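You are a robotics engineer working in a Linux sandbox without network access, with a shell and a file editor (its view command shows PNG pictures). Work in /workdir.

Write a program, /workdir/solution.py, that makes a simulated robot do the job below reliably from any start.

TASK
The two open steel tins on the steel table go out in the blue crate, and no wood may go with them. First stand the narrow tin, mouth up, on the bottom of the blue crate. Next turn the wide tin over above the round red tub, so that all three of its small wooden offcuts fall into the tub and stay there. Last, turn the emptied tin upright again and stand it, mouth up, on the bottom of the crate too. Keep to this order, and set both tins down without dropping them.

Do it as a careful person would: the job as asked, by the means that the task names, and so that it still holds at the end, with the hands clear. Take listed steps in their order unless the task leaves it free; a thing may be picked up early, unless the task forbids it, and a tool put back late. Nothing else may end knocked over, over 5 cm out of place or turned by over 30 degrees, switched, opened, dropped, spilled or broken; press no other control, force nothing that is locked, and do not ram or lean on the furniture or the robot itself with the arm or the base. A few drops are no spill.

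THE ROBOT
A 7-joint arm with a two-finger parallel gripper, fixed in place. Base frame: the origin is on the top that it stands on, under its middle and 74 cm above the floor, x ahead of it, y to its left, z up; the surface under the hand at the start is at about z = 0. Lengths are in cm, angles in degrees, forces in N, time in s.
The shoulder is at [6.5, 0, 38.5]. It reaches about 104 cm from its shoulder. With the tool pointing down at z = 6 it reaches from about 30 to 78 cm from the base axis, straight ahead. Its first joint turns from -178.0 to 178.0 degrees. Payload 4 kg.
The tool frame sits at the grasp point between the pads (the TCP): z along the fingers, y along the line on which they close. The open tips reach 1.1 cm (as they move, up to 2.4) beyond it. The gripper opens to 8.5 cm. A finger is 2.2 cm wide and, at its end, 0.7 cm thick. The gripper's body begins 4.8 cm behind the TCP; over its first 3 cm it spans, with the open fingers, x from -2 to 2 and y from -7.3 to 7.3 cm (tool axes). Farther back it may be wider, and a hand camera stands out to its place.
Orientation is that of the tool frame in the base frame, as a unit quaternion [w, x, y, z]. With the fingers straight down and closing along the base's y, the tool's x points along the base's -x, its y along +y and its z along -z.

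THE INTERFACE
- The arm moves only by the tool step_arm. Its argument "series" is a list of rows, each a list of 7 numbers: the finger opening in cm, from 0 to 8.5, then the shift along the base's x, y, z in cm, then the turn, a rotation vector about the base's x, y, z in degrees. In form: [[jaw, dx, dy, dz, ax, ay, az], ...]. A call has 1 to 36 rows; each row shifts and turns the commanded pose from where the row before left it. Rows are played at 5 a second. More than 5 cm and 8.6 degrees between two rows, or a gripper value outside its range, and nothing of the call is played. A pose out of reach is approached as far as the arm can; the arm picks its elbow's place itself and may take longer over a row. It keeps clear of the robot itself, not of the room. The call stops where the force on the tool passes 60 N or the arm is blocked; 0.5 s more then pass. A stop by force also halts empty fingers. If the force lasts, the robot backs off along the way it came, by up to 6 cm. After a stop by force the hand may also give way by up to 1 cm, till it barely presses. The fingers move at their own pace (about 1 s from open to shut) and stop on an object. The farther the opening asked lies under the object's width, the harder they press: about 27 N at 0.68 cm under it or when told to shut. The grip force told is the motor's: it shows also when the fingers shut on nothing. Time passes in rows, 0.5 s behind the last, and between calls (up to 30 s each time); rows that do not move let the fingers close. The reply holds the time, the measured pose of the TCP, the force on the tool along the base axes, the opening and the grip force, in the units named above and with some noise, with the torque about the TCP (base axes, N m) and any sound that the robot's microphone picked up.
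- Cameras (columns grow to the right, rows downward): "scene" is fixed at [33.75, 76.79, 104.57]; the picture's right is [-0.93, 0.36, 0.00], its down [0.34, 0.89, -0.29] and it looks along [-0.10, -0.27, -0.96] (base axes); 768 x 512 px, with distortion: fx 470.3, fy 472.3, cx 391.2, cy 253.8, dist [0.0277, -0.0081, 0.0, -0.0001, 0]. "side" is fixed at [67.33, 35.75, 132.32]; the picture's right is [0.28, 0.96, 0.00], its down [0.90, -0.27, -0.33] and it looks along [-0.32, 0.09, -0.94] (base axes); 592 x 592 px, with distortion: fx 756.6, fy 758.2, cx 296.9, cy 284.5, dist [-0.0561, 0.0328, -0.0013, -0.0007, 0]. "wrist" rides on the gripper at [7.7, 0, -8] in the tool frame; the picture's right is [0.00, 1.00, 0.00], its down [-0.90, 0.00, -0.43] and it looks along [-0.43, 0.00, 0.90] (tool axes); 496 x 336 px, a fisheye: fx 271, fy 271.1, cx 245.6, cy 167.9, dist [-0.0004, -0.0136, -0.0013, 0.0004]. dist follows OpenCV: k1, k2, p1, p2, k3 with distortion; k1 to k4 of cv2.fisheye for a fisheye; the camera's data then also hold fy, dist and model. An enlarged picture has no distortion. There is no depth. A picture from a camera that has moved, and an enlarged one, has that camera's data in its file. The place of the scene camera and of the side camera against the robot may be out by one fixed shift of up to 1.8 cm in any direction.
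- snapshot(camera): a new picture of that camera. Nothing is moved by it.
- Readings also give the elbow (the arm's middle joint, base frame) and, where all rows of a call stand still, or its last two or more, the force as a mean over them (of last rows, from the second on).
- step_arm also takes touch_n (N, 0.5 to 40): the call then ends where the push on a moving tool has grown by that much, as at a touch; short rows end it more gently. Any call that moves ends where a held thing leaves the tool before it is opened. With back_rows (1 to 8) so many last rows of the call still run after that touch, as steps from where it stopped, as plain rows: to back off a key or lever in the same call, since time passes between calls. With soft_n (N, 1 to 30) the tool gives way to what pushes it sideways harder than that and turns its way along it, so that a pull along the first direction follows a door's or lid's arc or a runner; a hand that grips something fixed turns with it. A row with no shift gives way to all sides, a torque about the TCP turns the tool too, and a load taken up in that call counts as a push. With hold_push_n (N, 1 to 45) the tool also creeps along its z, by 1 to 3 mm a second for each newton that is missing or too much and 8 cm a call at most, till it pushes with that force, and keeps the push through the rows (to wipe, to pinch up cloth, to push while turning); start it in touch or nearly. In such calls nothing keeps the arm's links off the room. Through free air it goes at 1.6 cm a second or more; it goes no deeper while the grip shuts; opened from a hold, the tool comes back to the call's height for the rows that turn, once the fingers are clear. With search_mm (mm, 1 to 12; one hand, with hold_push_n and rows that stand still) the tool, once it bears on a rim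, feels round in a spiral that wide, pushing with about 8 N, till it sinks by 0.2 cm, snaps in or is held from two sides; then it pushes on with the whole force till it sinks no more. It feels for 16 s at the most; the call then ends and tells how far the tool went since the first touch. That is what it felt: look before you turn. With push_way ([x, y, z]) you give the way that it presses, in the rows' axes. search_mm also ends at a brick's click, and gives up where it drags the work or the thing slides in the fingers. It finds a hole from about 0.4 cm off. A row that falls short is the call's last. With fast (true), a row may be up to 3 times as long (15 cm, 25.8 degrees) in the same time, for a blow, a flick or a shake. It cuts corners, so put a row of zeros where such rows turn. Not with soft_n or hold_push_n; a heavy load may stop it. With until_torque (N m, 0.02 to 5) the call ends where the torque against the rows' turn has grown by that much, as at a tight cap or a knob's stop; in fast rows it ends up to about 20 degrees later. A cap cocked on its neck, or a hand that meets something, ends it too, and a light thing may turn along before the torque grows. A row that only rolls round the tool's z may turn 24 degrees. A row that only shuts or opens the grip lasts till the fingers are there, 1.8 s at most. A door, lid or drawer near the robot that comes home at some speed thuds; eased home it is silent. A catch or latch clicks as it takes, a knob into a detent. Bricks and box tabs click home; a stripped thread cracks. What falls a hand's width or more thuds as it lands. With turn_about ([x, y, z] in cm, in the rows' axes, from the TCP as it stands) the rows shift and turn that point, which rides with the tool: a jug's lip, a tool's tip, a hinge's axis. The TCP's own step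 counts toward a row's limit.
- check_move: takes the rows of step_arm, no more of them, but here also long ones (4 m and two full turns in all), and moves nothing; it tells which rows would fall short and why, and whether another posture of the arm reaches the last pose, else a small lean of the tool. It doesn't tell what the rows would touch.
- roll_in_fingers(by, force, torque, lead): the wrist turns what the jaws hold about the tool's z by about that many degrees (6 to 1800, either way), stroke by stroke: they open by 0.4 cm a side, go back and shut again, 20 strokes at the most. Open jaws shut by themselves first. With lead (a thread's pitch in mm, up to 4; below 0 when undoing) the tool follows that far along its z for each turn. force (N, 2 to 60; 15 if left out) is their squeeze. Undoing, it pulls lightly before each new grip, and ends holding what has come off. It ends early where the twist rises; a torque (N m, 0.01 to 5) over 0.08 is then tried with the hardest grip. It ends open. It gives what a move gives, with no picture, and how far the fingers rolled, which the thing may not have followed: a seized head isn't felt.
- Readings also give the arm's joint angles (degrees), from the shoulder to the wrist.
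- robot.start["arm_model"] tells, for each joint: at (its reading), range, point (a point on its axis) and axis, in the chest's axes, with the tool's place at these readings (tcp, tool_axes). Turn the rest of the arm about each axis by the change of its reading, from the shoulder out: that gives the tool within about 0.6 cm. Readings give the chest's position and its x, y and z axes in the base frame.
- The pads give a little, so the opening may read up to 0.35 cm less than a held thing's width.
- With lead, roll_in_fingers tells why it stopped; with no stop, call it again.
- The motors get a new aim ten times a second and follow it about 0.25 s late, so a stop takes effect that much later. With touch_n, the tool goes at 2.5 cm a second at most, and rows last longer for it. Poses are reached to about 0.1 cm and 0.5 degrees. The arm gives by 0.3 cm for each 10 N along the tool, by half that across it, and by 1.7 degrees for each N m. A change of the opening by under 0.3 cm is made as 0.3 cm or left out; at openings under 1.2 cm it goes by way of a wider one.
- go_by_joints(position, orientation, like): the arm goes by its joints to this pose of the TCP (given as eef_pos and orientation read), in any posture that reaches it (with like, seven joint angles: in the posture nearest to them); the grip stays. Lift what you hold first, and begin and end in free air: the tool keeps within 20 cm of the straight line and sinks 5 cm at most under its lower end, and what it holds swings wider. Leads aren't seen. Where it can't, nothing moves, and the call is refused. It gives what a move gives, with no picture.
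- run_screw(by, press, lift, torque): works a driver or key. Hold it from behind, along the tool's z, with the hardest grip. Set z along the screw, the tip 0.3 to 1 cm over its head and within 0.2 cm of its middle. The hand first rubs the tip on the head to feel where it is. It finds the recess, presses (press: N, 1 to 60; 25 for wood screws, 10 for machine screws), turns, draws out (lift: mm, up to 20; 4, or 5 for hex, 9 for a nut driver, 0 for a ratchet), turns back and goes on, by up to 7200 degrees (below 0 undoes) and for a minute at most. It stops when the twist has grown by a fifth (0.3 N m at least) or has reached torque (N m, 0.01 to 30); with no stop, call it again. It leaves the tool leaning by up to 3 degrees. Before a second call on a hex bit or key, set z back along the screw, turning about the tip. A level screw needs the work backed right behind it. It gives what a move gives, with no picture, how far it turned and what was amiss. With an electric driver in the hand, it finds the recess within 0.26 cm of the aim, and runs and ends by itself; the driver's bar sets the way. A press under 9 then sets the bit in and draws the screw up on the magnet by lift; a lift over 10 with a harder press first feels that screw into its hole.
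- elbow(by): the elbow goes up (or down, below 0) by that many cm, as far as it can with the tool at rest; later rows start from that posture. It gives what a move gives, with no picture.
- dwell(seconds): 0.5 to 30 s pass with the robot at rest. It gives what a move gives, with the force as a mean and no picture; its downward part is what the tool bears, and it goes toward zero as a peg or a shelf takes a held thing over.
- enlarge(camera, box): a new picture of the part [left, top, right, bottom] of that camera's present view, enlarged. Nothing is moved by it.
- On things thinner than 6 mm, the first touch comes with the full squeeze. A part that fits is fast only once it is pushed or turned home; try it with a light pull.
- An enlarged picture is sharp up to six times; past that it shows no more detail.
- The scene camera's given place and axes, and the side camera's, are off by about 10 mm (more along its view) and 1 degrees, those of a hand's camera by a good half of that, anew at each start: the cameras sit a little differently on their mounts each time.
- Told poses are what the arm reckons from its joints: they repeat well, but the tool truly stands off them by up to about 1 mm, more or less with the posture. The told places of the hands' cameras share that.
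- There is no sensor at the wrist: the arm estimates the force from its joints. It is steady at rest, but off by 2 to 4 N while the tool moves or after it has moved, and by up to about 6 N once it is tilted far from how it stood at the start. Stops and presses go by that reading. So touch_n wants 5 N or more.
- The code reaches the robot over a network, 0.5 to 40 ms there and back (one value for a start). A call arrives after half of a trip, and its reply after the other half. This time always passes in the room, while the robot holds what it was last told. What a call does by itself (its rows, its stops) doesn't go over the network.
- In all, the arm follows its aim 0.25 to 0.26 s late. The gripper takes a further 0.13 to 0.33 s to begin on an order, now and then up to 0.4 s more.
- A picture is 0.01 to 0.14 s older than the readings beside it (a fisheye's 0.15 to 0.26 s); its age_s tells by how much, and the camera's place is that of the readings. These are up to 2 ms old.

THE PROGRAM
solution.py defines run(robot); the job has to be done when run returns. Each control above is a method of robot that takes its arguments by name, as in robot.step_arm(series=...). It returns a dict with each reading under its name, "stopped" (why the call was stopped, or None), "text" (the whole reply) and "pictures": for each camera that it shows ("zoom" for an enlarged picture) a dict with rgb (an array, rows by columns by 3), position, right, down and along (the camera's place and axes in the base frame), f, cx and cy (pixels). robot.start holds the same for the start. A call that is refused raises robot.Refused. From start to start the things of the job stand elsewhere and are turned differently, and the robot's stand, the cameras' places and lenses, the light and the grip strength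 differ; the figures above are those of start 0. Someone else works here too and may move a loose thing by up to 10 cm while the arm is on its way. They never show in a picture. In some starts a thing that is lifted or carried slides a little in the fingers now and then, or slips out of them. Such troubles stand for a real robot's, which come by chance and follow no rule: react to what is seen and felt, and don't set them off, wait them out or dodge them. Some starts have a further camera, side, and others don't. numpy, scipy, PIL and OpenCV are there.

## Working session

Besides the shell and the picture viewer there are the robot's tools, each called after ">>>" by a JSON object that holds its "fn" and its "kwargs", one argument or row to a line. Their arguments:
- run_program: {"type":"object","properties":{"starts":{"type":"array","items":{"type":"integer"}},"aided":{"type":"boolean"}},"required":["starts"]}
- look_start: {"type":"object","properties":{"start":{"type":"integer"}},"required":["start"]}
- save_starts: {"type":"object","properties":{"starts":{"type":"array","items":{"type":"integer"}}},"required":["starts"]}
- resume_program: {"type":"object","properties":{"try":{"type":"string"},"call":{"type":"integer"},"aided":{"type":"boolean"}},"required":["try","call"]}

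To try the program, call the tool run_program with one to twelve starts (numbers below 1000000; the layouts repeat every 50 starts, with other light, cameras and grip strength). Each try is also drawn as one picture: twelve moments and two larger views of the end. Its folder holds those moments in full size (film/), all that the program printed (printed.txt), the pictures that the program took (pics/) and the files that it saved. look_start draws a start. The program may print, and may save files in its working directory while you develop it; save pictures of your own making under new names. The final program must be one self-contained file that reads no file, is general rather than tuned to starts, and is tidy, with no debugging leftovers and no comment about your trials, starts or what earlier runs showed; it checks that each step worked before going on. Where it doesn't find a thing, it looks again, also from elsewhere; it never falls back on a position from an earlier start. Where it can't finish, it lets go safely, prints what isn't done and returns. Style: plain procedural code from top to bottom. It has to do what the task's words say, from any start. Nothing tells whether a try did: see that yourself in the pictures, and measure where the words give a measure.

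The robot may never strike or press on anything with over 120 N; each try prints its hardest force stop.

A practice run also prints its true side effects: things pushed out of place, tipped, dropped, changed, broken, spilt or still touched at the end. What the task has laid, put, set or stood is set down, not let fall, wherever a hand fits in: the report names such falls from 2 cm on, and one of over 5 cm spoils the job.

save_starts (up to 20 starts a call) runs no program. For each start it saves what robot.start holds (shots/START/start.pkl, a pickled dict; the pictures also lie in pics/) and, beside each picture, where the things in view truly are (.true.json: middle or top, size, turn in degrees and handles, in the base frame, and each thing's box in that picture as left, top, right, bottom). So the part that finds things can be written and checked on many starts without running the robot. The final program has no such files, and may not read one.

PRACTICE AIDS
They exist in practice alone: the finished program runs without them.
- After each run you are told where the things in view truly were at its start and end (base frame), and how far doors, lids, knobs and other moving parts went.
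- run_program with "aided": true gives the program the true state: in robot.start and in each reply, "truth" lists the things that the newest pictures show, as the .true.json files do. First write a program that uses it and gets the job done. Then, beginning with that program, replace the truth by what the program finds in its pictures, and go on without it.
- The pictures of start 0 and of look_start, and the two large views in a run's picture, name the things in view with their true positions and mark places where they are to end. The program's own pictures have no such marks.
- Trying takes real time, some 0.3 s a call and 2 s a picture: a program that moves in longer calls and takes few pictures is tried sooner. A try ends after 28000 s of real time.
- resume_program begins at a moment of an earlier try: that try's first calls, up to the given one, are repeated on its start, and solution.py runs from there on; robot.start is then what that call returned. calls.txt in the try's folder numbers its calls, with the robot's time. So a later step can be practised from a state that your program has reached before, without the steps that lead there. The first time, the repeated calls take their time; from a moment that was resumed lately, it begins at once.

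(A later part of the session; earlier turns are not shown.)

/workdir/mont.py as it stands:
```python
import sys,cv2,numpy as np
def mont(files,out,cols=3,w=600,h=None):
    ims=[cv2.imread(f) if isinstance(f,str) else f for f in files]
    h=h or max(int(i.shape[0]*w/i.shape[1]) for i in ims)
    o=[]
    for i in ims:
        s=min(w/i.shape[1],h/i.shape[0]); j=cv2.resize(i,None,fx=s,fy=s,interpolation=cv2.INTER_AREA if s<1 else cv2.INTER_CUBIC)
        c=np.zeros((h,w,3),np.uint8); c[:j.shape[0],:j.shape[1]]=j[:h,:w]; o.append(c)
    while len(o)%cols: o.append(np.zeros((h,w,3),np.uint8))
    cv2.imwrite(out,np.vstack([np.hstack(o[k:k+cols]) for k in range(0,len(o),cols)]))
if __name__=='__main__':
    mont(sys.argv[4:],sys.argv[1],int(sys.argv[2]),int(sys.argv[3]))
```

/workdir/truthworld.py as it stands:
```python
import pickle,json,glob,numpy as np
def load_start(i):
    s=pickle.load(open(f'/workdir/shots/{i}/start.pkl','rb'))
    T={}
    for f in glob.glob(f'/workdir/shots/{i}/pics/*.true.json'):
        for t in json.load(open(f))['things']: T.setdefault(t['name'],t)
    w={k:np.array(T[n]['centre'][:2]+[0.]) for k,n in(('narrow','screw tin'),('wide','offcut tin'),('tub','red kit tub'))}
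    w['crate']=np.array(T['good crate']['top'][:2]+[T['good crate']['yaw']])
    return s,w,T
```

>>> {"fn": "run_program", "kwargs": {
  "starts": [40,41,42,43,44,45,46,47,48,49]
}}

```text
start 40: the program ran to its end; ended at 223 s after 174 calls; force stops 0; side effects: none; picture: runs/023_start40/film.png
truly, at the start (base frame, cm): screw tin middle [77.6, 28.7, 4.5], turned 117.0 degrees; good crate top [44.0, 42.0, 1.2], turned 0.0 degrees; offcut tin middle [50.1, 16.8, 3.8], turned -58.0 degrees; red kit tub middle [79.9, 1.9, 2.5], turned 13.0 degrees; beech offcut middle [48.1, 16.1, 1.1], turned -58.0 degrees; beech offcut middle [50.1, 16.8, 1.1], turned -58.0 degrees; beech offcut middle [52.1, 17.5, 1.1], turned -58.0 degrees
truly, at the end (base frame, cm): screw tin middle [34.3, 46.9, 5.7], turned -158.0 degrees; good crate top [44.0, 42.0, 1.2], turned 0.0 degrees; offcut tin middle [49.9, 47.2, 5.0], turned -72.0 degrees; red kit tub middle [79.7, 1.7, 2.5], turned 13.0 degrees; beech offcut middle [80.0, -0.5, 1.1], turned -14.0 degrees; beech offcut middle [82.2, 3.0, 1.3], turned -106.0 degrees; beech offcut middle [78.5, 3.8, 1.3], turned -103.0 degrees; blue crate middle [44.0, 42.0, 8.5], turned 0.0 degrees
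truly, parts that move: lane A step key slides from 0 (shut) to 5 (open) mm: -0 at the start, -0 to -0 on the way, -0 at the end; main switch turns from 0 (shut) to 90 (open) degrees: 90 at the start, 90 to 90 on the way, 90 at the end; lane B step key slides from 0 (shut) to 5 (open) mm: -0 at the start, -0 to -0 on the way, -0 at the end; lane C step key slides from 0 (shut) to 5 (open) mm: -0 at the start, -0 to -0 on the way, -0 at the end; mode switch turns from 0 (shut) to 60 (open) degrees: 0 at the start, 0 to 0 on the way, 0 at the end; lane D step key slides from 0 (shut) to 5 (open) mm: -0 at the start, -0 to -0 on the way, -0 at the end; walking beam slides from 0 (shut) to 67 (open) mm: 0 at the start, 0 to 0 on the way, 0 at the end; beam lift slides from 0 (shut) to 61 (open) mm: -0 at the start, -0 to -0 on the way, -0 at the end
Done.

start 41: the program ran to its end; ended at 199 s after 151 calls; force stops 0; side effects: none; picture: runs/023_start41/film.png
truly, at the start (base frame, cm): screw tin middle [82.2, 16.4, 4.5], turned 100.0 degrees; good crate top [44.0, 42.0, 1.2], turned 0.0 degrees; offcut tin middle [89.0, 30.1, 3.8], turned 9.0 degrees; red kit tub middle [46.7, 10.7, 2.5], turned 95.0 degrees; beech offcut middle [88.8, 27.9, 1.1], turned 9.0 degrees; beech offcut middle [89.0, 30.1, 1.1], turned 9.0 degrees; beech offcut middle [89.2, 32.3, 1.1], turned 9.0 degrees
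truly, at the end (base frame, cm): screw tin middle [34.1, 46.6, 5.7], turned -152.0 degrees; good crate top [44.0, 42.0, 1.2], turned 0.0 degrees; offcut tin middle [49.8, 47.0, 5.0], turned 70.0 degrees; red kit tub middle [46.7, 10.5, 2.5], turned 96.0 degrees; beech offcut middle [48.6, 10.4, 1.1], turned 118.0 degrees; beech offcut middle [45.6, 7.8, 2.4], turned -149.0 degrees; beech offcut middle [46.3, 9.7, 1.9], turned 147.0 degrees; blue crate middle [44.0, 42.0, 8.5], turned 0.0 degrees; short beech rail middle [16.1, 31.8, 0.9], turned 88.0 degrees
truly, parts that move: lane A step key slides from 0 (shut) to 5 (open) mm: -0 at the start, -0 to -0 on the way, -0 at the end; lane B step key slides from 0 (shut) to 5 (open) mm: -0 at the start, -0 to -0 on the way, -0 at the end; main switch turns from 0 (shut) to 90 (open) degrees: 90 at the start, 90 to 90 on the way, 90 at the end; lane C step key slides from 0 (shut) to 5 (open) mm: -0 at the start, -0 to -0 on the way, -0 at the end; lane D step key slides from 0 (shut) to 5 (open) mm: -0 at the start, -0 to -0 on the way, -0 at the end; mode switch turns from 0 (shut) to 60 (open) degrees: 0 at the start, 0 to 0 on the way, 0 at the end; walking beam slides from 0 (shut) to 67 (open) mm: 0 at the start, 0 to 0 on the way, 0 at the end; reset key slides from 0 (shut) to 5 (open) mm: -0 at the start, -0 to -0 on the way, -0 at the end
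Done.

start 42: the program ran to its end; ended at 198 s after 156 calls; force stops 0; side effects: none; picture: runs/023_start42/film.png
truly, at the start (base frame, cm): screw tin middle [65.6, -9.7, 4.5], turned -104.0 degrees; good crate top [76.4, 17.0, 1.2], turned -135.0 degrees; offcut tin middle [39.1, -0.8, 3.8], turned -138.0 degrees; red kit tub middle [46.7, 35.6, 2.5], turned -75.0 degrees; beech offcut middle [38.1, 1.1, 1.1], turned -138.0 degrees; beech offcut middle [39.1, -0.8, 1.1], turned -138.0 degrees; beech offcut middle [40.1, -2.7, 1.1], turned -138.0 degrees
truly, at the end (base frame, cm): screw tin middle [82.1, 27.5, 5.7], turned -104.0 degrees; good crate top [76.4, 17.0, 1.2], turned -135.0 degrees; offcut tin middle [74.2, 17.0, 5.0], turned 139.0 degrees; red kit tub middle [46.6, 35.6, 2.5], turned -75.0 degrees; beech offcut middle [48.4, 37.8, 1.3], turned -11.0 degrees; beech offcut middle [44.3, 36.1, 1.3], turned -86.0 degrees; beech offcut middle [45.9, 32.2, 2.4], turned 149.0 degrees; blue crate middle [76.4, 17.0, 8.5], turned -135.0 degrees
truly, parts that move: lane A step key slides from 0 (shut) to 5 (open) mm: -0 at the start, -0 to -0 on the way, -0 at the end; main switch turns from 0 (shut) to 90 (open) degrees: 90 at the start, 90 to 90 on the way, 90 at the end; lane B step key slides from 0 (shut) to 5 (open) mm: -0 at the start, -0 to -0 on the way, -0 at the end; lane C step key slides from 0 (shut) to 5 (open) mm: -0 at the start, -0 to -0 on the way, -0 at the end; mode switch turns from 0 (shut) to 60 (open) degrees: 0 at the start, 0 to 0 on the way, 0 at the end; lane D step key slides from 0 (shut) to 5 (open) mm: -0 at the start, -0 to -0 on the way, -0 at the end; reset key slides from 0 (shut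) to 5 (open) mm: -0 at the start, -0 to -0 on the way, -0 at the end; beam lift slides from 0 (shut) to 61 (open) mm: -0 at the start, -0 to -0 on the way, -0 at the end
Done.

start 43: the program ran to its end; ended at 191 s after 150 calls; force stops 0; side effects: none; picture: runs/023_start43/film.png
truly, at the start (base frame, cm): screw tin middle [82.7, 35.5, 4.5], turned -120.0 degrees; good crate top [38.5, 35.9, 1.2], turned -90.0 degrees; offcut tin middle [76.9, 15.3, 3.8], turned -102.0 degrees; red kit tub middle [58.1, 3.7, 2.5], turned -5.0 degrees; beech offcut middle [75.0, 16.2, 1.1], turned -102.0 degrees; beech offcut middle [76.9, 15.3, 1.1], turned -102.0 degrees; beech offcut middle [78.8, 14.4, 1.1], turned -102.0 degrees; blue crate middle [38.5, 35.9, 8.5], turned -90.0 degrees; short beech rail middle [11.1, 31.8, 0.9], turned 88.0 degrees
truly, at the end (base frame, cm): screw tin middle [35.0, 47.1, 5.7], turned -48.0 degrees; good crate top [38.5, 35.9, 1.2], turned -90.0 degrees; offcut tin middle [42.1, 37.2, 5.0], turned -68.0 degrees; red kit tub middle [57.8, 3.7, 2.5], turned -6.0 degrees; beech offcut middle [55.3, 3.2, 1.1], turned -112.0 degrees; beech offcut middle [59.8, 2.1, 1.1], turned 92.0 degrees; beech offcut middle [57.6, 0.7, 2.1], turned 8.0 degrees; blue crate middle [38.5, 35.9, 8.5], turned -90.0 degrees; short beech rail middle [11.1, 31.8, 0.9], turned 88.0 degrees
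truly, parts that move: lane A step key slides from 0 (shut) to 5 (open) mm: -0 at the start, -0 to -0 on the way, -0 at the end; lane B step key slides from 0 (shut) to 5 (open) mm: -0 at the start, -0 to -0 on the way, -0 at the end; main switch turns from 0 (shut) to 90 (open) degrees: 90 at the start, 90 to 90 on the way, 90 at the end; lane C step key slides from 0 (shut) to 5 (open) mm: -0 at the start, -0 to -0 on the way, -0 at the end; mode switch turns from 0 (shut) to 60 (open) degrees: 0 at the start, 0 to 0 on the way, 0 at the end; lane D step key slides from 0 (shut) to 5 (open) mm: -0 at the start, -0 to -0 on the way, -0 at the end; reset key slides from 0 (shut) to 5 (open) mm: -0 at the start, -0 to -0 on the way, -0 at the end; side conveyor step key slides from 0 (shut) to 5 (open) mm: -0 at the start, -0 to -0 on the way, -0 at the end
Done.

start 44: the program ran to its end; ended at 188 s after 145 calls; force stops 0; side effects: none; picture: runs/023_start44/film.png
truly, at the start (base frame, cm): screw tin middle [74.9, 48.5, 4.5], turned 50.0 degrees; good crate top [37.2, 32.2, 1.2], turned -87.0 degrees; offcut tin middle [66.6, 32.8, 3.8], turned 168.0 degrees; red kit tub middle [71.8, -4.0, 2.5], turned 157.0 degrees; beech offcut middle [67.5, 34.8, 1.1], turned 169.0 degrees; beech offcut middle [66.6, 32.8, 1.1], turned 169.0 degrees; beech offcut middle [65.7, 30.8, 1.1], turned 169.0 degrees
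truly, at the end (base frame, cm): screw tin middle [39.6, 44.0, 5.7], turned 74.0 degrees; good crate top [37.2, 32.2, 1.2], turned -87.0 degrees; offcut tin middle [40.8, 32.5, 5.0], turned 168.0 degrees; red kit tub middle [71.3, -4.3, 2.5], turned 156.0 degrees; beech offcut middle [69.5, -2.2, 1.3], turned 5.0 degrees; beech offcut middle [69.4, -4.5, 1.1], turned 22.0 degrees; beech offcut middle [72.8, -6.3, 1.1], turned 135.0 degrees; blue crate middle [37.2, 32.2, 8.5], turned -87.0 degrees; short beech rail middle [16.1, 31.8, 0.9], turned 88.0 degrees
truly, parts that move: lane A step key slides from 0 (shut) to 5 (open) mm: -0 at the start, -0 to -0 on the way, -0 at the end; main switch turns from 0 (shut) to 90 (open) degrees: 90 at the start, 90 to 90 on the way, 90 at the end; lane B step key slides from 0 (shut) to 5 (open) mm: -0 at the start, -0 to -0 on the way, -0 at the end; lane C step key slides from 0 (shut) to 5 (open) mm: -0 at the start, -0 to -0 on the way, -0 at the end; mode switch turns from 0 (shut) to 60 (open) degrees: 0 at the start, 0 to 0 on the way, 0 at the end; walking beam slides from 0 (shut) to 67 (open) mm: 0 at the start, 0 to 0 on the way, 0 at the end; beam lift slides from 0 (shut) to 61 (open) mm: -0 at the start, -0 to -0 on the way, -0 at the end
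Done.

start 45: the program ran to its end; ended at 191 s after 151 calls; force stops 0; side effects: none; picture: runs/023_start45/film.png
truly, at the start (base frame, cm): screw tin middle [75.0, 53.9, 4.5], turned 1.0 degrees; good crate top [41.4, 32.8, 1.2], turned 0.0 degrees; offcut tin middle [70.3, 27.9, 3.8], turned -21.0 degrees; red kit tub middle [51.6, 5.3, 2.5], turned 45.0 degrees; beech offcut middle [69.1, 26.1, 1.1], turned -21.0 degrees; beech offcut middle [70.3, 27.9, 1.1], turned -21.0 degrees; beech offcut middle [71.5, 29.7, 1.1], turned -21.0 degrees; blue crate middle [41.4, 32.8, 8.5], turned 0.0 degrees; short beech rail middle [16.1, 31.8, 0.9], turned 88.0 degrees; short beech rail middle [7.9, 30.9, 0.9], turned 90.0 degrees; short beech rail middle [-0.3, 32.0, 0.9], turned 89.0 degrees
truly, at the end (base frame, cm): screw tin middle [52.9, 29.4, 5.7], turned -58.0 degrees; good crate top [41.4, 32.8, 1.2], turned 0.0 degrees; offcut tin middle [32.7, 36.5, 5.0], turned 29.0 degrees; red kit tub middle [50.9, 5.1, 2.5], turned 45.0 degrees; beech offcut middle [49.3, 6.9, 1.1], turned -122.0 degrees; beech offcut middle [53.1, 4.3, 1.3], turned -164.0 degrees; beech offcut middle [49.1, 3.3, 1.3], turned 60.0 degrees; blue crate middle [41.4, 32.8, 8.5], turned 0.0 degrees; short beech rail middle [16.1, 31.8, 0.9], turned 88.0 degrees; short beech rail middle [7.9, 30.9, 0.9], turned 90.0 degrees
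truly, parts that move: lane A step key slides from 0 (shut) to 5 (open) mm: -0 at the start, -0 to -0 on the way, -0 at the end; main switch turns from 0 (shut) to 90 (open) degrees: 90 at the start, 90 to 90 on the way, 90 at the end; lane B step key slides from 0 (shut) to 5 (open) mm: -0 at the start, -0 to -0 on the way, -0 at the end; mode switch turns from 0 (shut) to 60 (open) degrees: 0 at the start, 0 to 0 on the way, 0 at the end; lane C step key slides from 0 (shut) to 5 (open) mm: -0 at the start, -0 to -0 on the way, -0 at the end
Done.

start 46: the program ran to its end; ended at 208 s after 151 calls; force stops 0; side effects: none; picture: runs/023_start46/film.png
truly, at the start (base frame, cm): screw tin middle [85.4, 26.3, 4.5], turned 66.0 degrees; good crate top [41.3, 26.2, 1.2], turned 91.0 degrees; offcut tin middle [70.5, 22.2, 3.8], turned -95.0 degrees; red kit tub middle [50.4, -6.1, 2.5], turned -173.0 degrees; beech offcut middle [68.5, 22.9, 1.1], turned -95.0 degrees; beech offcut middle [70.5, 22.2, 1.1], turned -95.0 degrees; beech offcut middle [72.5, 21.5, 1.1], turned -95.0 degrees; blue crate middle [41.3, 26.2, 8.5], turned 91.0 degrees
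truly, at the end (base frame, cm): screw tin middle [37.9, 37.5, 5.7], turned 150.0 degrees; good crate top [41.3, 26.2, 1.2], turned 91.0 degrees; offcut tin middle [41.6, 25.9, 5.0], turned -46.0 degrees; red kit tub middle [50.3, -6.2, 2.5], turned -173.0 degrees; beech offcut middle [48.9, -8.0, 1.1], turned -92.0 degrees; beech offcut middle [47.0, -6.0, 1.1], turned 87.0 degrees; beech offcut middle [52.2, -5.5, 1.1], turned 144.0 degrees; blue crate middle [41.3, 26.2, 8.5], turned 91.0 degrees; short beech rail middle [16.1, 31.8, 0.9], turned 88.0 degrees
truly, parts that move: lane A step key slides from 0 (shut) to 5 (open) mm: -0 at the start, -0 to -0 on the way, -0 at the end; lane B step key slides from 0 (shut) to 5 (open) mm: -0 at the start, -0 to -0 on the way, -0 at the end; main switch turns from 0 (shut) to 90 (open) degrees: 90 at the start, 90 to 90 on the way, 90 at the end; lane C step key slides from 0 (shut) to 5 (open) mm: -0 at the start, -0 to -0 on the way, -0 at the end; mode switch turns from 0 (shut) to 60 (open) degrees: 0 at the start, 0 to 0 on the way, 0 at the end; lane D step key slides from 0 (shut) to 5 (open) mm: -0 at the start, -0 to -0 on the way, -0 at the end; reset key slides from 0 (shut) to 5 (open) mm: -0 at the start, -0 to -0 on the way, -0 at the end; side conveyor step key slides from 0 (shut) to 5 (open) mm: -0 at the start, -0 to -0 on the way, -0 at the end
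Done.

start 47: the program ran to its end; ended at 214 s after 155 calls; force stops 0; side effects: none; picture: runs/023_start47/film.png
truly, at the start (base frame, cm): screw tin middle [60.4, -17.7, 4.5], turned -39.0 degrees; good crate top [74.3, 30.8, 1.2], turned -15.0 degrees; offcut tin middle [40.6, 4.8, 3.8], turned -68.0 degrees; red kit tub middle [29.5, 31.7, 2.5], turned -44.0 degrees; beech offcut middle [38.5, 4.5, 1.1], turned -68.0 degrees; beech offcut middle [40.6, 4.8, 1.1], turned -68.0 degrees; beech offcut middle [42.7, 5.1, 1.1], turned -68.0 degrees
truly, at the end (base frame, cm): screw tin middle [85.9, 30.9, 5.7], turned 81.0 degrees; good crate top [74.3, 30.8, 1.2], turned -15.0 degrees; offcut tin middle [74.0, 36.4, 5.0], turned 173.0 degrees; red kit tub middle [29.9, 31.6, 2.5], turned -42.0 degrees; beech offcut middle [30.1, 31.9, 1.3], turned 61.0 degrees; beech offcut middle [31.1, 29.8, 2.4], turned 138.0 degrees; beech offcut middle [33.0, 29.7, 2.4], turned -64.0 degrees; blue crate middle [74.3, 30.8, 8.5], turned -15.0 degrees
truly, parts that move: lane A step key slides from 0 (shut) to 5 (open) mm: -0 at the start, -0 to -0 on the way, -0 at the end; lane B step key slides from 0 (shut) to 5 (open) mm: -0 at the start, -0 to -0 on the way, -0 at the end; main switch turns from 0 (shut) to 90 (open) degrees: 90 at the start, 90 to 90 on the way, 90 at the end; lane C step key slides from 0 (shut) to 5 (open) mm: -0 at the start, -0 to -0 on the way, -0 at the end; mode switch turns from 0 (shut) to 60 (open) degrees: 0 at the start, 0 to 0 on the way, 0 at the end; lane D step key slides from 0 (shut) to 5 (open) mm: -0 at the start, -0 to -0 on the way, -0 at the end; reset key slides from 0 (shut) to 5 (open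) mm: -0 at the start, -0 to -0 on the way, -0 at the end; side conveyor step key slides from 0 (shut) to 5 (open) mm: -0 at the start, -0 to -0 on the way, -0 at the end
Not done: only 2 of the 3 offcuts were seen in the tub.

start 48: the program ran to its end; ended at 192 s after 149 calls; force stops 0; side effects: none; picture: runs/023_start48/film.png
truly, at the start (base frame, cm): screw tin middle [49.5, 41.7, 4.5], turned 71.0 degrees; good crate top [42.0, 86.0, 1.2], turned -90.0 degrees; offcut tin middle [17.8, 75.4, 3.8], turned -81.0 degrees; red kit tub middle [0.5, 65.5, 2.5], turned 135.0 degrees; beech offcut middle [15.7, 75.6, 1.1], turned -81.0 degrees; beech offcut middle [17.8, 75.4, 1.1], turned -81.0 degrees; beech offcut middle [20.0, 75.2, 1.1], turned -81.0 degrees; lane A step key middle [34.0, 29.5, 9.5], slid to -0.0 (shut 0.0, open 0.5); lane B step key middle [34.0, 22.5, 9.5], slid to -0.0 (shut 0.0, open 0.5); main switch middle [43.5, 27.0, 10.0], turned to 90.0 degrees (shut 0.0, open 90.0); lane C step key middle [34.0, 15.5, 9.5], slid to -0.0 (shut 0.0, open 0.5); mode switch middle [42.8, 12.5, 9.9], turned to 0.0 degrees (shut 0.0, open 60.0); lane D step key middle [34.0, 8.5, 9.5], slid to -0.0 (shut 0.0, open 0.5); reset key middle [41.4, 4.8, 9.5], slid to -0.0 (shut 0.0, open 0.5); side conveyor step key middle [34.0, 1.5, 9.5], slid to -0.0 (shut 0.0, open 0.5)
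truly, at the end (base frame, cm): screw tin middle [44.8, 82.8, 5.7], turned 167.0 degrees; good crate top [42.0, 86.0, 1.2], turned -90.0 degrees; offcut tin middle [42.8, 74.6, 5.0], turned -118.0 degrees; red kit tub middle [0.6, 65.5, 2.5], turned 135.0 degrees; beech offcut middle [3.2, 64.4, 1.1], turned -116.0 degrees; beech offcut middle [-1.4, 66.1, 1.3], turned 71.0 degrees; beech offcut middle [0.8, 64.7, 1.3], turned -117.0 degrees; blue crate middle [42.0, 86.0, 8.5], turned -90.0 degrees
truly, parts that move: lane A step key slides from 0 (shut) to 5 (open) mm: -0 at the start, -0 to -0 on the way, -0 at the end; lane B step key slides from 0 (shut) to 5 (open) mm: -0 at the start, -0 to -0 on the way, -0 at the end; main switch turns from 0 (shut) to 90 (open) degrees: 90 at the start, 90 to 90 on the way, 90 at the end; lane C step key slides from 0 (shut) to 5 (open) mm: -0 at the start, -0 to -0 on the way, -0 at the end; mode switch turns from 0 (shut) to 60 (open) degrees: 0 at the start, 0 to 0 on the way, 0 at the end; lane D step key slides from 0 (shut) to 5 (open) mm: -0 at the start, -0 to -0 on the way, -0 at the end; reset key slides from 0 (shut) to 5 (open) mm: -0 at the start, -0 to -0 on the way, -0 at the end; side conveyor step key slides from 0 (shut) to 5 (open) mm: -0 at the start, -0 to -0 on the way, -0 at the end
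Done.

start 49: the program ran to its end; ended at 187 s after 144 calls; force stops 0; side effects: none; picture: runs/023_start49/film.png
truly, at the start (base frame, cm): screw tin middle [68.5, -6.4, 4.5], turned 75.0 degrees; good crate top [85.3, 40.7, 1.2], turned -132.0 degrees; offcut tin middle [44.3, 19.6, 3.8], turned 165.0 degrees; red kit tub middle [37.4, 37.4, 2.5], turned 84.0 degrees; beech offcut middle [45.4, 21.5, 1.1], turned 165.0 degrees; beech offcut middle [44.3, 19.6, 1.1], turned 165.0 degrees; beech offcut middle [43.3, 17.7, 1.1], turned 165.0 degrees; lane A step key middle [44.9, -3.2, 9.5], slid to -0.0 (shut 0.0, open 0.5); lane B step key middle [40.0, -8.1, 9.5], slid to -0.0 (shut 0.0, open 0.5); main switch middle [49.9, -11.7, 10.0], turned to 90.0 degrees (shut 0.0, open 90.0); lane C step key middle [35.0, -13.1, 9.5], slid to -0.0 (shut 0.0, open 0.5); mode switch middle [39.1, -21.4, 9.9], turned to 0.0 degrees (shut 0.0, open 60.0); lane D step key middle [30.1, -18.0, 9.5], slid to -0.0 (shut 0.0, open 0.5)
truly, at the end (base frame, cm): screw tin middle [85.5, 33.7, 5.7], turned 147.0 degrees; good crate top [85.3, 40.7, 1.2], turned -132.0 degrees; offcut tin middle [89.2, 43.1, 5.0], turned 55.0 degrees; red kit tub middle [37.4, 37.3, 2.5], turned 83.0 degrees; beech offcut middle [38.1, 37.4, 1.1], turned 72.0 degrees; beech offcut middle [34.9, 37.5, 1.1], turned 153.0 degrees; beech offcut middle [40.2, 35.9, 1.1], turned -123.0 degrees; blue crate middle [85.3, 40.7, 8.5], turned -132.0 degrees
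truly, parts that move: lane A step key slides from 0 (shut) to 5 (open) mm: -0 at the start, -0 to -0 on the way, -0 at the end; lane B step key slides from 0 (shut) to 5 (open) mm: -0 at the start, -0 to -0 on the way, -0 at the end; main switch turns from 0 (shut) to 90 (open) degrees: 90 at the start, 90 to 90 on the way, 90 at the end; lane C step key slides from 0 (shut) to 5 (open) mm: -0 at the start, -0 to -0 on the way, -0 at the end; mode switch turns from 0 (shut) to 60 (open) degrees: 0 at the start, 0 to 0 on the way, 0 at the end; lane D step key slides from 0 (shut) to 5 (open) mm: -0 at the start, -0 to -0 on the way, -0 at the end; reset key slides from 0 (shut) to 5 (open) mm: -0 at the start, -0 to -0 on the way, -0 at the end; side conveyor step key slides from 0 (shut) to 5 (open) mm: -0 at the start, -0 to -0 on the way, -0 at the end
Done.
```

View /workdir/runs/023_start47/film.png

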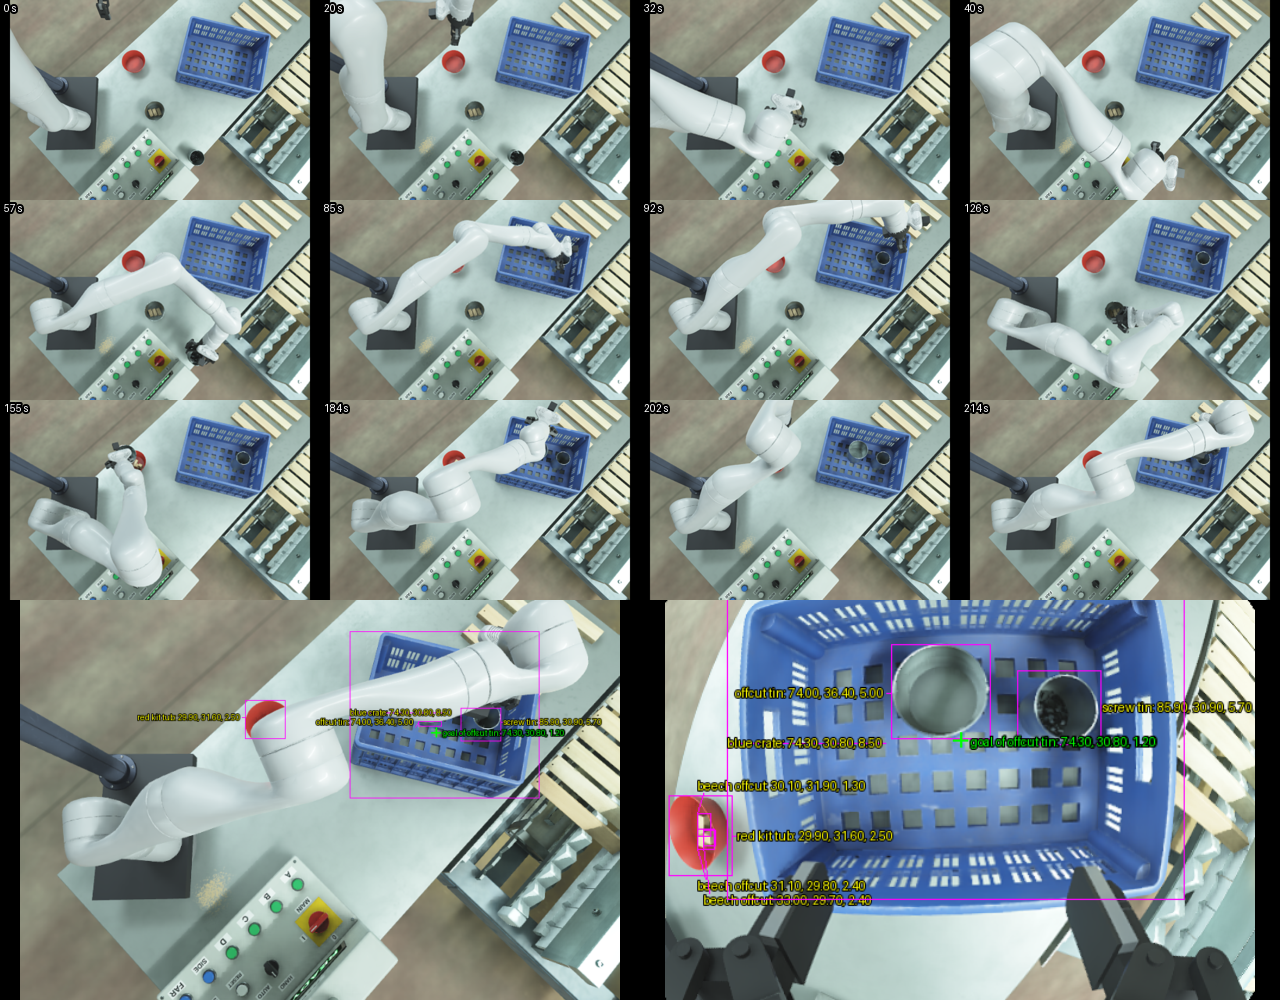

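View /workdir/runs/023_start48/film.png

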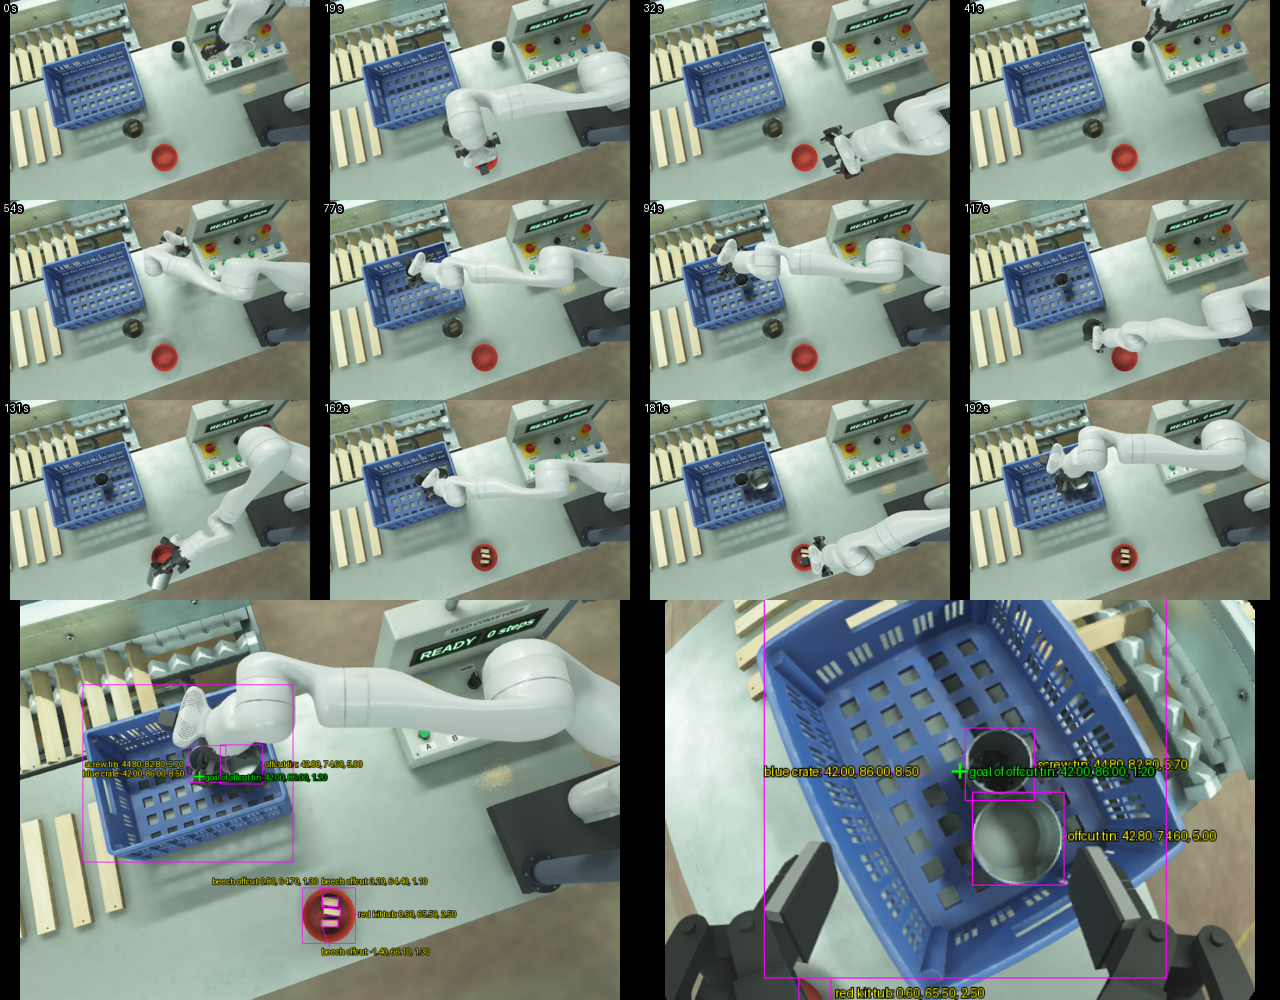

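```bash
cd /workdir && ls runs/023_start47 runs/023_start47/pics | tail -50 && tail -45 runs/023_start47/calls.txt | cut -c1-160
```

```text
128_wrist.json
128_wrist.png
138_scene.json
138_scene.png
139_wrist.json
139_wrist.png
140_side.json
140_side.png
142_scene.json
142_scene.png
143_wrist.json
143_wrist.png
144_side.json
144_side.png
147_scene.json
147_scene.png
148_wrist.json
148_wrist.png
149_side.json
149_side.png
152_scene.json
152_scene.png
153_wrist.json
153_wrist.png
154_side.json
154_side.png
157_scene.json
157_scene.png
158_wrist.json
158_wrist.png
159_side.json
159_side.png
162_scene.json
162_scene.png
163_wrist.json
163_wrist.png
164_side.json
164_side.png
166_scene.json
166_scene.png
167_wrist.json
167_wrist.png
168_side.json
168_side.png
170_scene.json
170_scene.png
171_wrist.json
171_wrist.png
172_side.json
172_side.png
111 163.0 s snapshot
112 164.6 s dwell
113 164.6 s snapshot
114 169.0 s step_arm
115 173.3 s step_arm
116 177.9 s step_arm
117 179.5 s step_arm
118 181.0 s step_arm
119 182.7 s step_arm
120 183.7 s dwell
121 183.8 s snapshot
122 183.8 s snapshot
123 183.8 s snapshot
124 185.6 s dwell
125 185.6 s snapshot
126 185.6 s snapshot
127 185.7 s snapshot
128 190.9 s step_arm
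129 191.9 s dwell
130 191.9 s snapshot
131 192.0 s snapshot
132 192.0 s snapshot
133 194.0 s step_arm
134 195.0 s dwell
135 195.1 s snapshot
136 195.1 s snapshot
137 195.1 s snapshot
138 200.6 s step_arm
139 201.6 s dwell
140 201.6 s snapshot
141 201.7 s snapshot
142 201.7 s snapshot
143 209.1 s step_arm
144 210.1 s dwell
145 210.1 s snapshot
146 210.2 s snapshot
147 210.2 s snapshot
148 211.9 s dwell
149 211.9 s snapshot
150 211.9 s snapshot
151 212.0 s snapshot
152 213.8 s dwell
153 213.8 s snapshot
154 213.9 s snapshot
155 213.9 s snapshot
```

```bash
cd /workdir && python3 -c "
from PIL import Image
ims=[Image.open(f'runs/023_start47/pics/{n}_wrist.png') for n in (148,153,158)]
W=Image.new('RGB',(496*3,336))
for i,m in enumerate(ims): W.paste(m,(496*i,0))
W.save('/tmp/t47.png')"
```

```text
(no output)
```

View /tmp/t47.png

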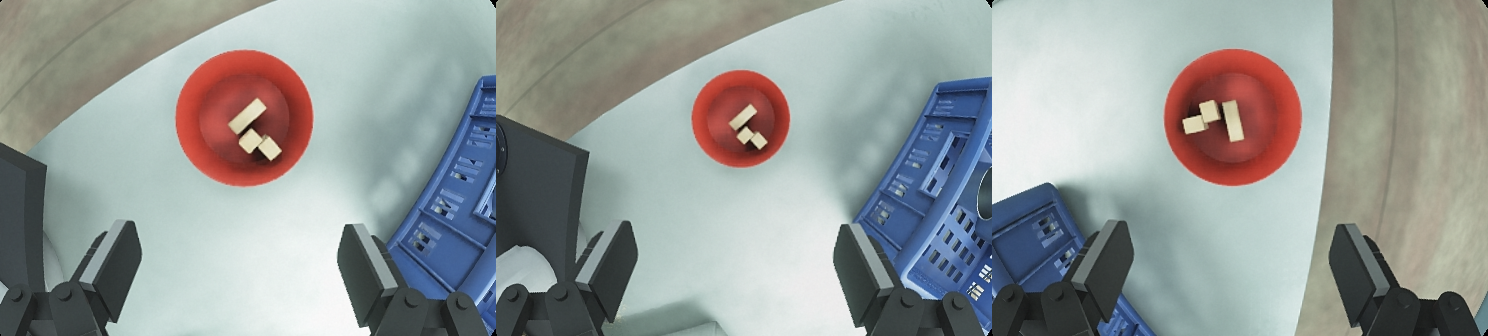

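```bash
cd /workdir && echo 40; awk '{printf "%s:%s:%s ", $1,$2,$4}' runs/023_start40/calls.txt | sed 's/snapshot/S/g; s/step_arm/M/g; s/dwell/d/g'; echo; echo 48; awk '{printf "%s:%s:%s ", $1,$2,$4}' runs/023_start48/calls.txt | sed 's/snapshot/S/g; s/step_arm/M/g; s/dwell/d/g'; echo; ls runs/023_start48; cat build.sh; cat replay.py | head -60
```

```text
40
1:1.0:d 2:1.1:S 3:1.1:S 4:1.1:S 5:12.4:M 6:16.7:M 7:17.7:d 8:17.7:S 9:17.8:S 10:17.8:S 11:22.1:M 12:23.1:d 13:23.1:S 14:23.1:S 15:23.2:S 16:26.7:M 17:27.7:d 18:27.7:S 19:27.8:S 20:27.8:S 21:32.2:M 22:33.2:d 23:33.3:S 24:33.3:S 25:33.3:S 26:39.0:M 27:40.0:d 28:40.0:S 29:40.1:S 30:40.1:S 31:45.7:M 32:46.7:d 33:46.8:S 34:46.8:S 35:46.8:S 36:50.1:M 37:55.0:go_by_joints 38:58.8:M 39:59.8:d 40:59.8:S 41:59.9:S 42:59.9:S 43:63.5:M 44:64.5:d 45:64.5:S 46:64.5:S 47:64.6:S 48:67.2:d 49:67.3:S 50:67.3:S 51:67.3:S 52:68.8:elbow 53:70.5:M 54:71.5:d 55:71.5:S 56:71.5:S 57:71.5:S 58:74.2:M 59:75.2:d 60:75.2:S 61:75.2:S 62:75.3:S 63:76.7:M 64:80.4:M 65:82.1:M 66:83.6:M 67:84.7:d 68:84.7:S 69:90.5:M 70:91.6:d 71:91.6:S 72:91.6:S 73:91.7:S 74:93.2:d 75:93.2:S 76:97.8:M 77:102.4:M 78:106.7:M 79:108.2:M 80:109.8:M 81:111.5:M 82:112.5:d 83:112.5:S 84:112.6:S 85:112.6:S 86:114.3:d 87:114.3:S 88:114.3:S 89:114.3:S 90:116.7:elbow 91:122.4:M 92:123.4:d 93:123.4:S 94:123.5:S 95:123.5:S 96:126.0:M 97:127.0:d 98:127.0:S 99:127.0:S 100:127.1:S 101:128.6:M 102:132.1:M 103:134.0:M 104:135.3:M 105:136.3:d 106:136.4:S 107:140.7:M 108:141.7:d 109:141.7:S 110:141.8:S 111:141.8:S 112:143.4:d 113:143.4:S 114:147.5:M 115:148.5:d 116:148.5:S 117:148.6:S 118:148.6:S 119:152.3:M 120:153.3:d 121:153.3:S 122:153.4:S 123:153.4:S 124:154.9:d 125:154.9:S 126:158.6:M 127:159.6:d 128:159.6:S 129:159.6:S 130:159.7:S 131:164.0:M 132:165.5:d 133:172.4:M 134:173.4:d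 135:173.4:S 136:178.8:M 137:179.8:d 138:179.8:S 139:179.8:S 140:179.8:S 141:181.4:d 142:181.4:S 143:185.8:M 144:190.1:M 145:195.1:M 146:196.8:M 147:198.6:M 148:200.3:M 149:201.3:d 150:201.3:S 151:201.4:S 152:201.4:S 153:203.4:d 154:203.4:S 155:203.5:S 156:203.5:S 157:210.6:M 158:211.6:d 159:211.6:S 160:211.7:S 161:211.7:S 162:217.8:M 163:218.9:d 164:218.9:S 165:218.9:S 166:218.9:S 167:220.9:d 168:220.9:S 169:221.0:S 170:221.0:S 171:222.9:d 172:222.9:S 173:223.0:S 174:223.0:S 
48
1:1.0:d 2:1.0:S 3:1.1:S 4:1.1:S 5:12.6:M 6:13.6:d 7:13.6:S 8:13.6:S 9:13.6:S 10:19.3:M 11:20.3:d 12:20.3:S 13:20.4:S 14:20.4:S 15:24.8:M 16:25.9:d 17:25.9:S 18:25.9:S 19:25.9:S 20:31.6:M 21:34.2:M 22:35.2:d 23:35.2:S 24:35.3:S 25:35.3:S 26:40.2:M 27:41.2:d 28:41.2:S 29:41.2:S 30:41.3:S 31:43.7:d 32:43.7:S 33:43.7:S 34:43.8:S 35:45.5:elbow 36:49.6:M 37:50.6:d 38:50.6:S 39:50.6:S 40:50.7:S 41:53.3:M 42:54.3:d 43:54.3:S 44:54.3:S 45:54.4:S 46:55.7:M 47:59.2:M 48:61.4:M 49:62.8:M 50:63.8:d 51:63.8:S 52:69.2:M 53:70.2:d 54:70.2:S 55:70.3:S 56:70.3:S 57:71.8:d 58:71.8:S 59:76.6:M 60:81.1:M 61:86.0:M 62:87.5:M 63:89.0:M 64:90.9:M 65:91.9:d 66:91.9:S 67:91.9:S 68:92.0:S 69:93.7:d 70:93.7:S 71:93.7:S 72:93.7:S 73:95.2:elbow 74:105.0:M 75:106.0:d 76:106.0:S 77:106.1:S 78:106.1:S 79:108.5:M 80:109.5:d 81:109.5:S 82:109.6:S 83:109.6:S 84:111.1:M 85:114.8:M 86:116.7:M 87:118.2:M 88:119.2:d 89:119.2:S 90:122.6:M 91:123.6:d 92:123.7:S 93:123.7:S 94:123.7:S 95:125.2:d 96:125.2:S 97:129.6:M 98:130.6:d 99:130.7:S 100:130.7:S 101:130.7:S 102:135.1:M 103:136.6:d 104:143.9:M 105:144.9:d 106:144.9:S 107:150.4:M 108:151.4:d 109:151.4:S 110:151.5:S 111:151.5:S 112:153.0:d 113:153.0:S 114:157.4:M 115:161.9:M 116:166.6:M 117:168.3:M 118:170.0:M 119:171.9:M 120:172.9:d 121:172.9:S 122:172.9:S 123:172.9:S 124:174.7:d 125:174.7:S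 126:174.8:S 127:174.8:S 128:180.4:M 129:181.4:d 130:181.4:S 131:181.4:S 132:181.5:S 133:186.9:M 134:187.9:d 135:187.9:S 136:188.0:S 137:188.0:S 138:189.8:d 139:189.8:S 140:189.8:S 141:189.8:S 142:191.5:d 143:191.5:S 144:191.6:S 145:191.6:S 
calls.txt
film
film.png
pics
printed.txt
solution.py
#!/bin/sh
# usage: build.sh [final | faultfile ...]
cd /workdir; cat parts/[a-z]_*.py > final.py
if [ "$1" = final ]; then cp final.py solution.py; else cat final.py devtail.py "$@" > solution.py; fi
python3 -m py_compile solution.py && wc -l solution.py
# replays all looks of logged runs through the present perception code; compares with the truth
from lib import *
import lib,copy,os
class Fake:
    def __init__(s): s.g=None
    def dwell(s,seconds): return s.g[0]['reading']
    def snapshot(s,camera): return {'pictures':{camera:[x for x in s.g if x['camera']==camera][0]['picture']}}
def replay(d,noside,verbose=False):
    cache=d+'/shots.pkl'
    L=pickle.load(open(d+'/log.pkl','rb')); T=true_start(d)
    groups=[]
    for s in L['shots']:
        if not s['with_tin']: continue
        if s['camera']=='scene': groups.append([])
        groups[-1].append(s)
    txt=open(d+'/log.txt').read(); nsurvey=txt[:txt.index('calibrate')].count(' look ')
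    cams=[c for c in L['fix'] if not(noside and c=='side')]
    job={'robot':Fake(),'arm':read_arm(L['start']),'fix':{c:np.zeros(6) for c in cams},'world':{},'seen':{},'grip':None,'poured':False}
    S=[]; errs=[]; mv=[]; lifted=set(); cal=None
    for k,g in enumerate(groups):
        job['robot'].g=g; job['grip']=g[0]['grip']
        if job['grip']:
            lifted.add(job['grip']['tin']); job['world'][job['grip']['tin']]=g[0]['world'][job['grip']['tin']]
        elif k>=nsurvey:
            for n in lifted: 
                if apart(n,job['world'][n],g[0]['world'][n])>5: job['world'][n]=g[0]['world'][n]
        m=look(job)
        if k<nsurvey:
            for new in job['sightings']: S=with_sighting(S,new) if k else S+[new]
        if k==nsurvey-1:
            ok=calibrate(job,S); cal=[apart(n,job['world'][n],T[n]) for n in THINGS]
        if k>=nsurvey:
            errs.append([apart(n,job['world'][n],T[n]) if n not in lifted and not(n=='tub' and g[0]['poured']) else 0 for n in THINGS]); mv.append(m)
            if verbose: print(k,'%.1f'%m,[(n,s['view']['camera'],round(float(s['score']),2),round(float(s['seen']),2),s['pose'].round(1).tolist()) for n,s in job['seen'].items()])
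    print(d[9:].ljust(11),ok,'cal',np.round(cal,1),'worst',np.max(errs,0).round(1),'moved %.1f'%max(mv),job['fix']['scene'].round(1),flush=True)
if __name__=='__main__':
    for d in sorted(sum([glob.glob(a) for a in sys.argv[2:]],[])): replay(d,'n' in sys.argv[1],'v' in sys.argv[1])
```

View /workdir/runs/023_start40/film.png

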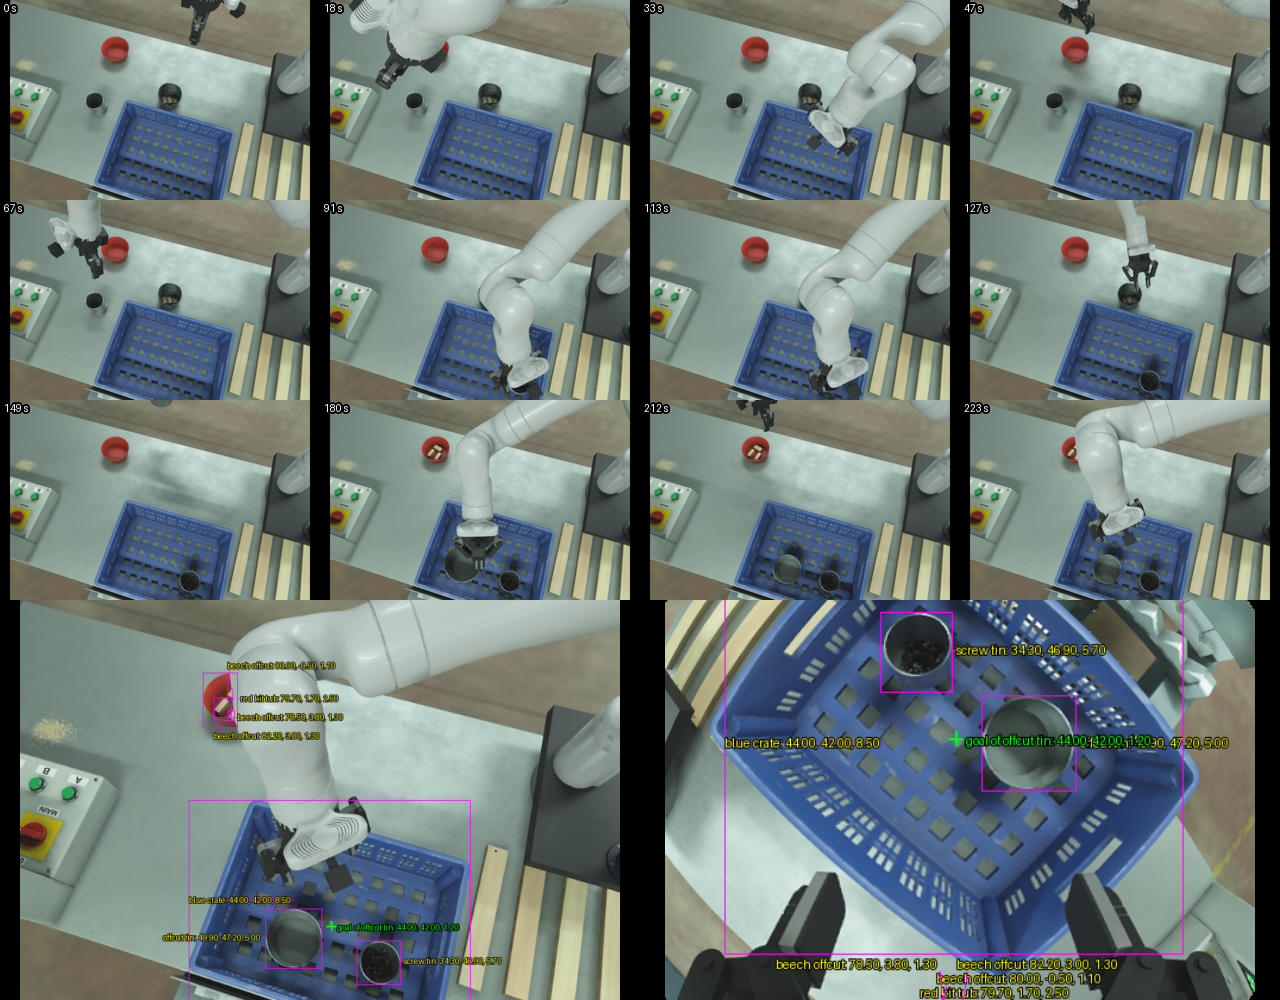

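```bash
cd /workdir && ls runs/023_start48/pics | grep png | tr '\n' ' '; ls runs/023_start48/film; cat lib.py | head -60; ls
```

```text
000_scene.png 000_side.png 000_wrist.png 002_scene.png 003_wrist.png 004_side.png 008_scene.png 009_wrist.png 010_side.png 014_scene.png 015_wrist.png 016_side.png 020_scene.png 021_wrist.png 022_side.png 031_scene.png 032_wrist.png 033_side.png 037_scene.png 038_wrist.png 039_side.png 041_scene.png 042_wrist.png 043_side.png 048_scene.png 049_wrist.png 050_side.png 053_scene.png 054_wrist.png 055_side.png 062_wrist.png 066_scene.png 067_wrist.png 068_side.png 070_wrist.png 081_scene.png 082_wrist.png 083_side.png 085_scene.png 086_wrist.png 087_side.png 092_scene.png 093_wrist.png 094_side.png 097_scene.png 098_wrist.png 099_side.png 106_wrist.png 110_scene.png 111_wrist.png 112_side.png 114_wrist.png 118_scene.png 119_wrist.png 120_side.png 126_wrist.png 129_scene.png 130_wrist.png 131_side.png 133_wrist.png 143_scene.png 144_wrist.png 145_side.png 147_scene.png 148_wrist.png 149_side.png 152_scene.png 153_wrist.png 154_side.png 157_scene.png 158_wrist.png 159_side.png 161_scene.png 162_wrist.png 163_side.png 165_scene.png 166_wrist.png 167_side.png 00_0s.png
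01_19s.png
02_32s.png
03_41s.png
04_54s.png
05_77s.png
06_94s.png
07_117s.png
08_131s.png
09_162s.png
10_181s.png
11_192s.png
import sys,time,glob,pickle,numpy as np
from truthworld import *
from mont import mont
exec(''.join(open(f).read() for f in sorted(glob.glob('/workdir/parts/[a-e]_*.py'))))
np.set_printoptions(suppress=True,linewidth=200,precision=3)
TN={'screw tin':'narrow','offcut tin':'wide','red kit tub':'tub'}
def tworld(truth):
    w={}
    for t in truth:
        if t['name'] in TN:
            n=TN[t['name']]; w[n]=np.array(t['centre'][:2]+[t['foot_top_z'][0]])
        if t['name']=='good crate': w['crate']=np.array(t['top'][:2]+[t['yaw']])
    return w
class _Snap:
    def __init__(s,p): s.p=p
    def snapshot(s,camera): return {'pictures':{camera:s.p}}
def make_view(job,camera,picture,with_tin=True):
    P,R=tool_pose(job); g=job['grip']
    b=robot_bodies(job,camera)
    if g and with_tin: b=b+[P+tin_edges(g,0.4,24)@R.T]
    if g and not with_tin and g['width']>1: b=[]
    return take_view(dict(job,robot=_Snap(picture)),camera,b)
import json,re
def true_start(d):
    k=int(re.search(r'start(\d+)',d).group(1))%50
    T=[]
    for f in glob.glob('/workdir/shots/%d/**/*.true.json'%k,recursive=True):
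        j=json.load(open(f)); T+=[v for v in j.values() if isinstance(v,list)][0]
    return tworld(T)
__pycache__
aided_main.py
bluem.py
build.sh
cratet.py
cratet2.py
cratet3.py
dbg.py
dbg2.py
dbg3.py
devtail.py
evalsee.py
f_fault.py
f_noside.py
faults.txt
final.py
geo.py
handm.py
handt.py
handt2.py
iktest.py
inhand.pkl
layouts.pkl
layouts.py
lib.py
logmont.py
mont.py
pan.py
pan2.py
pan3.py
pan4.py
panm.py
parts
patches.py
pics
plantest.py
replay.py
runs
scan.py
seerep.py
seetest.py
shots
solution.py
start0
stress.py
stress2.py
summ.py
t.py
truthworld.py
tubt.py
woodm.py
woodt.py
```

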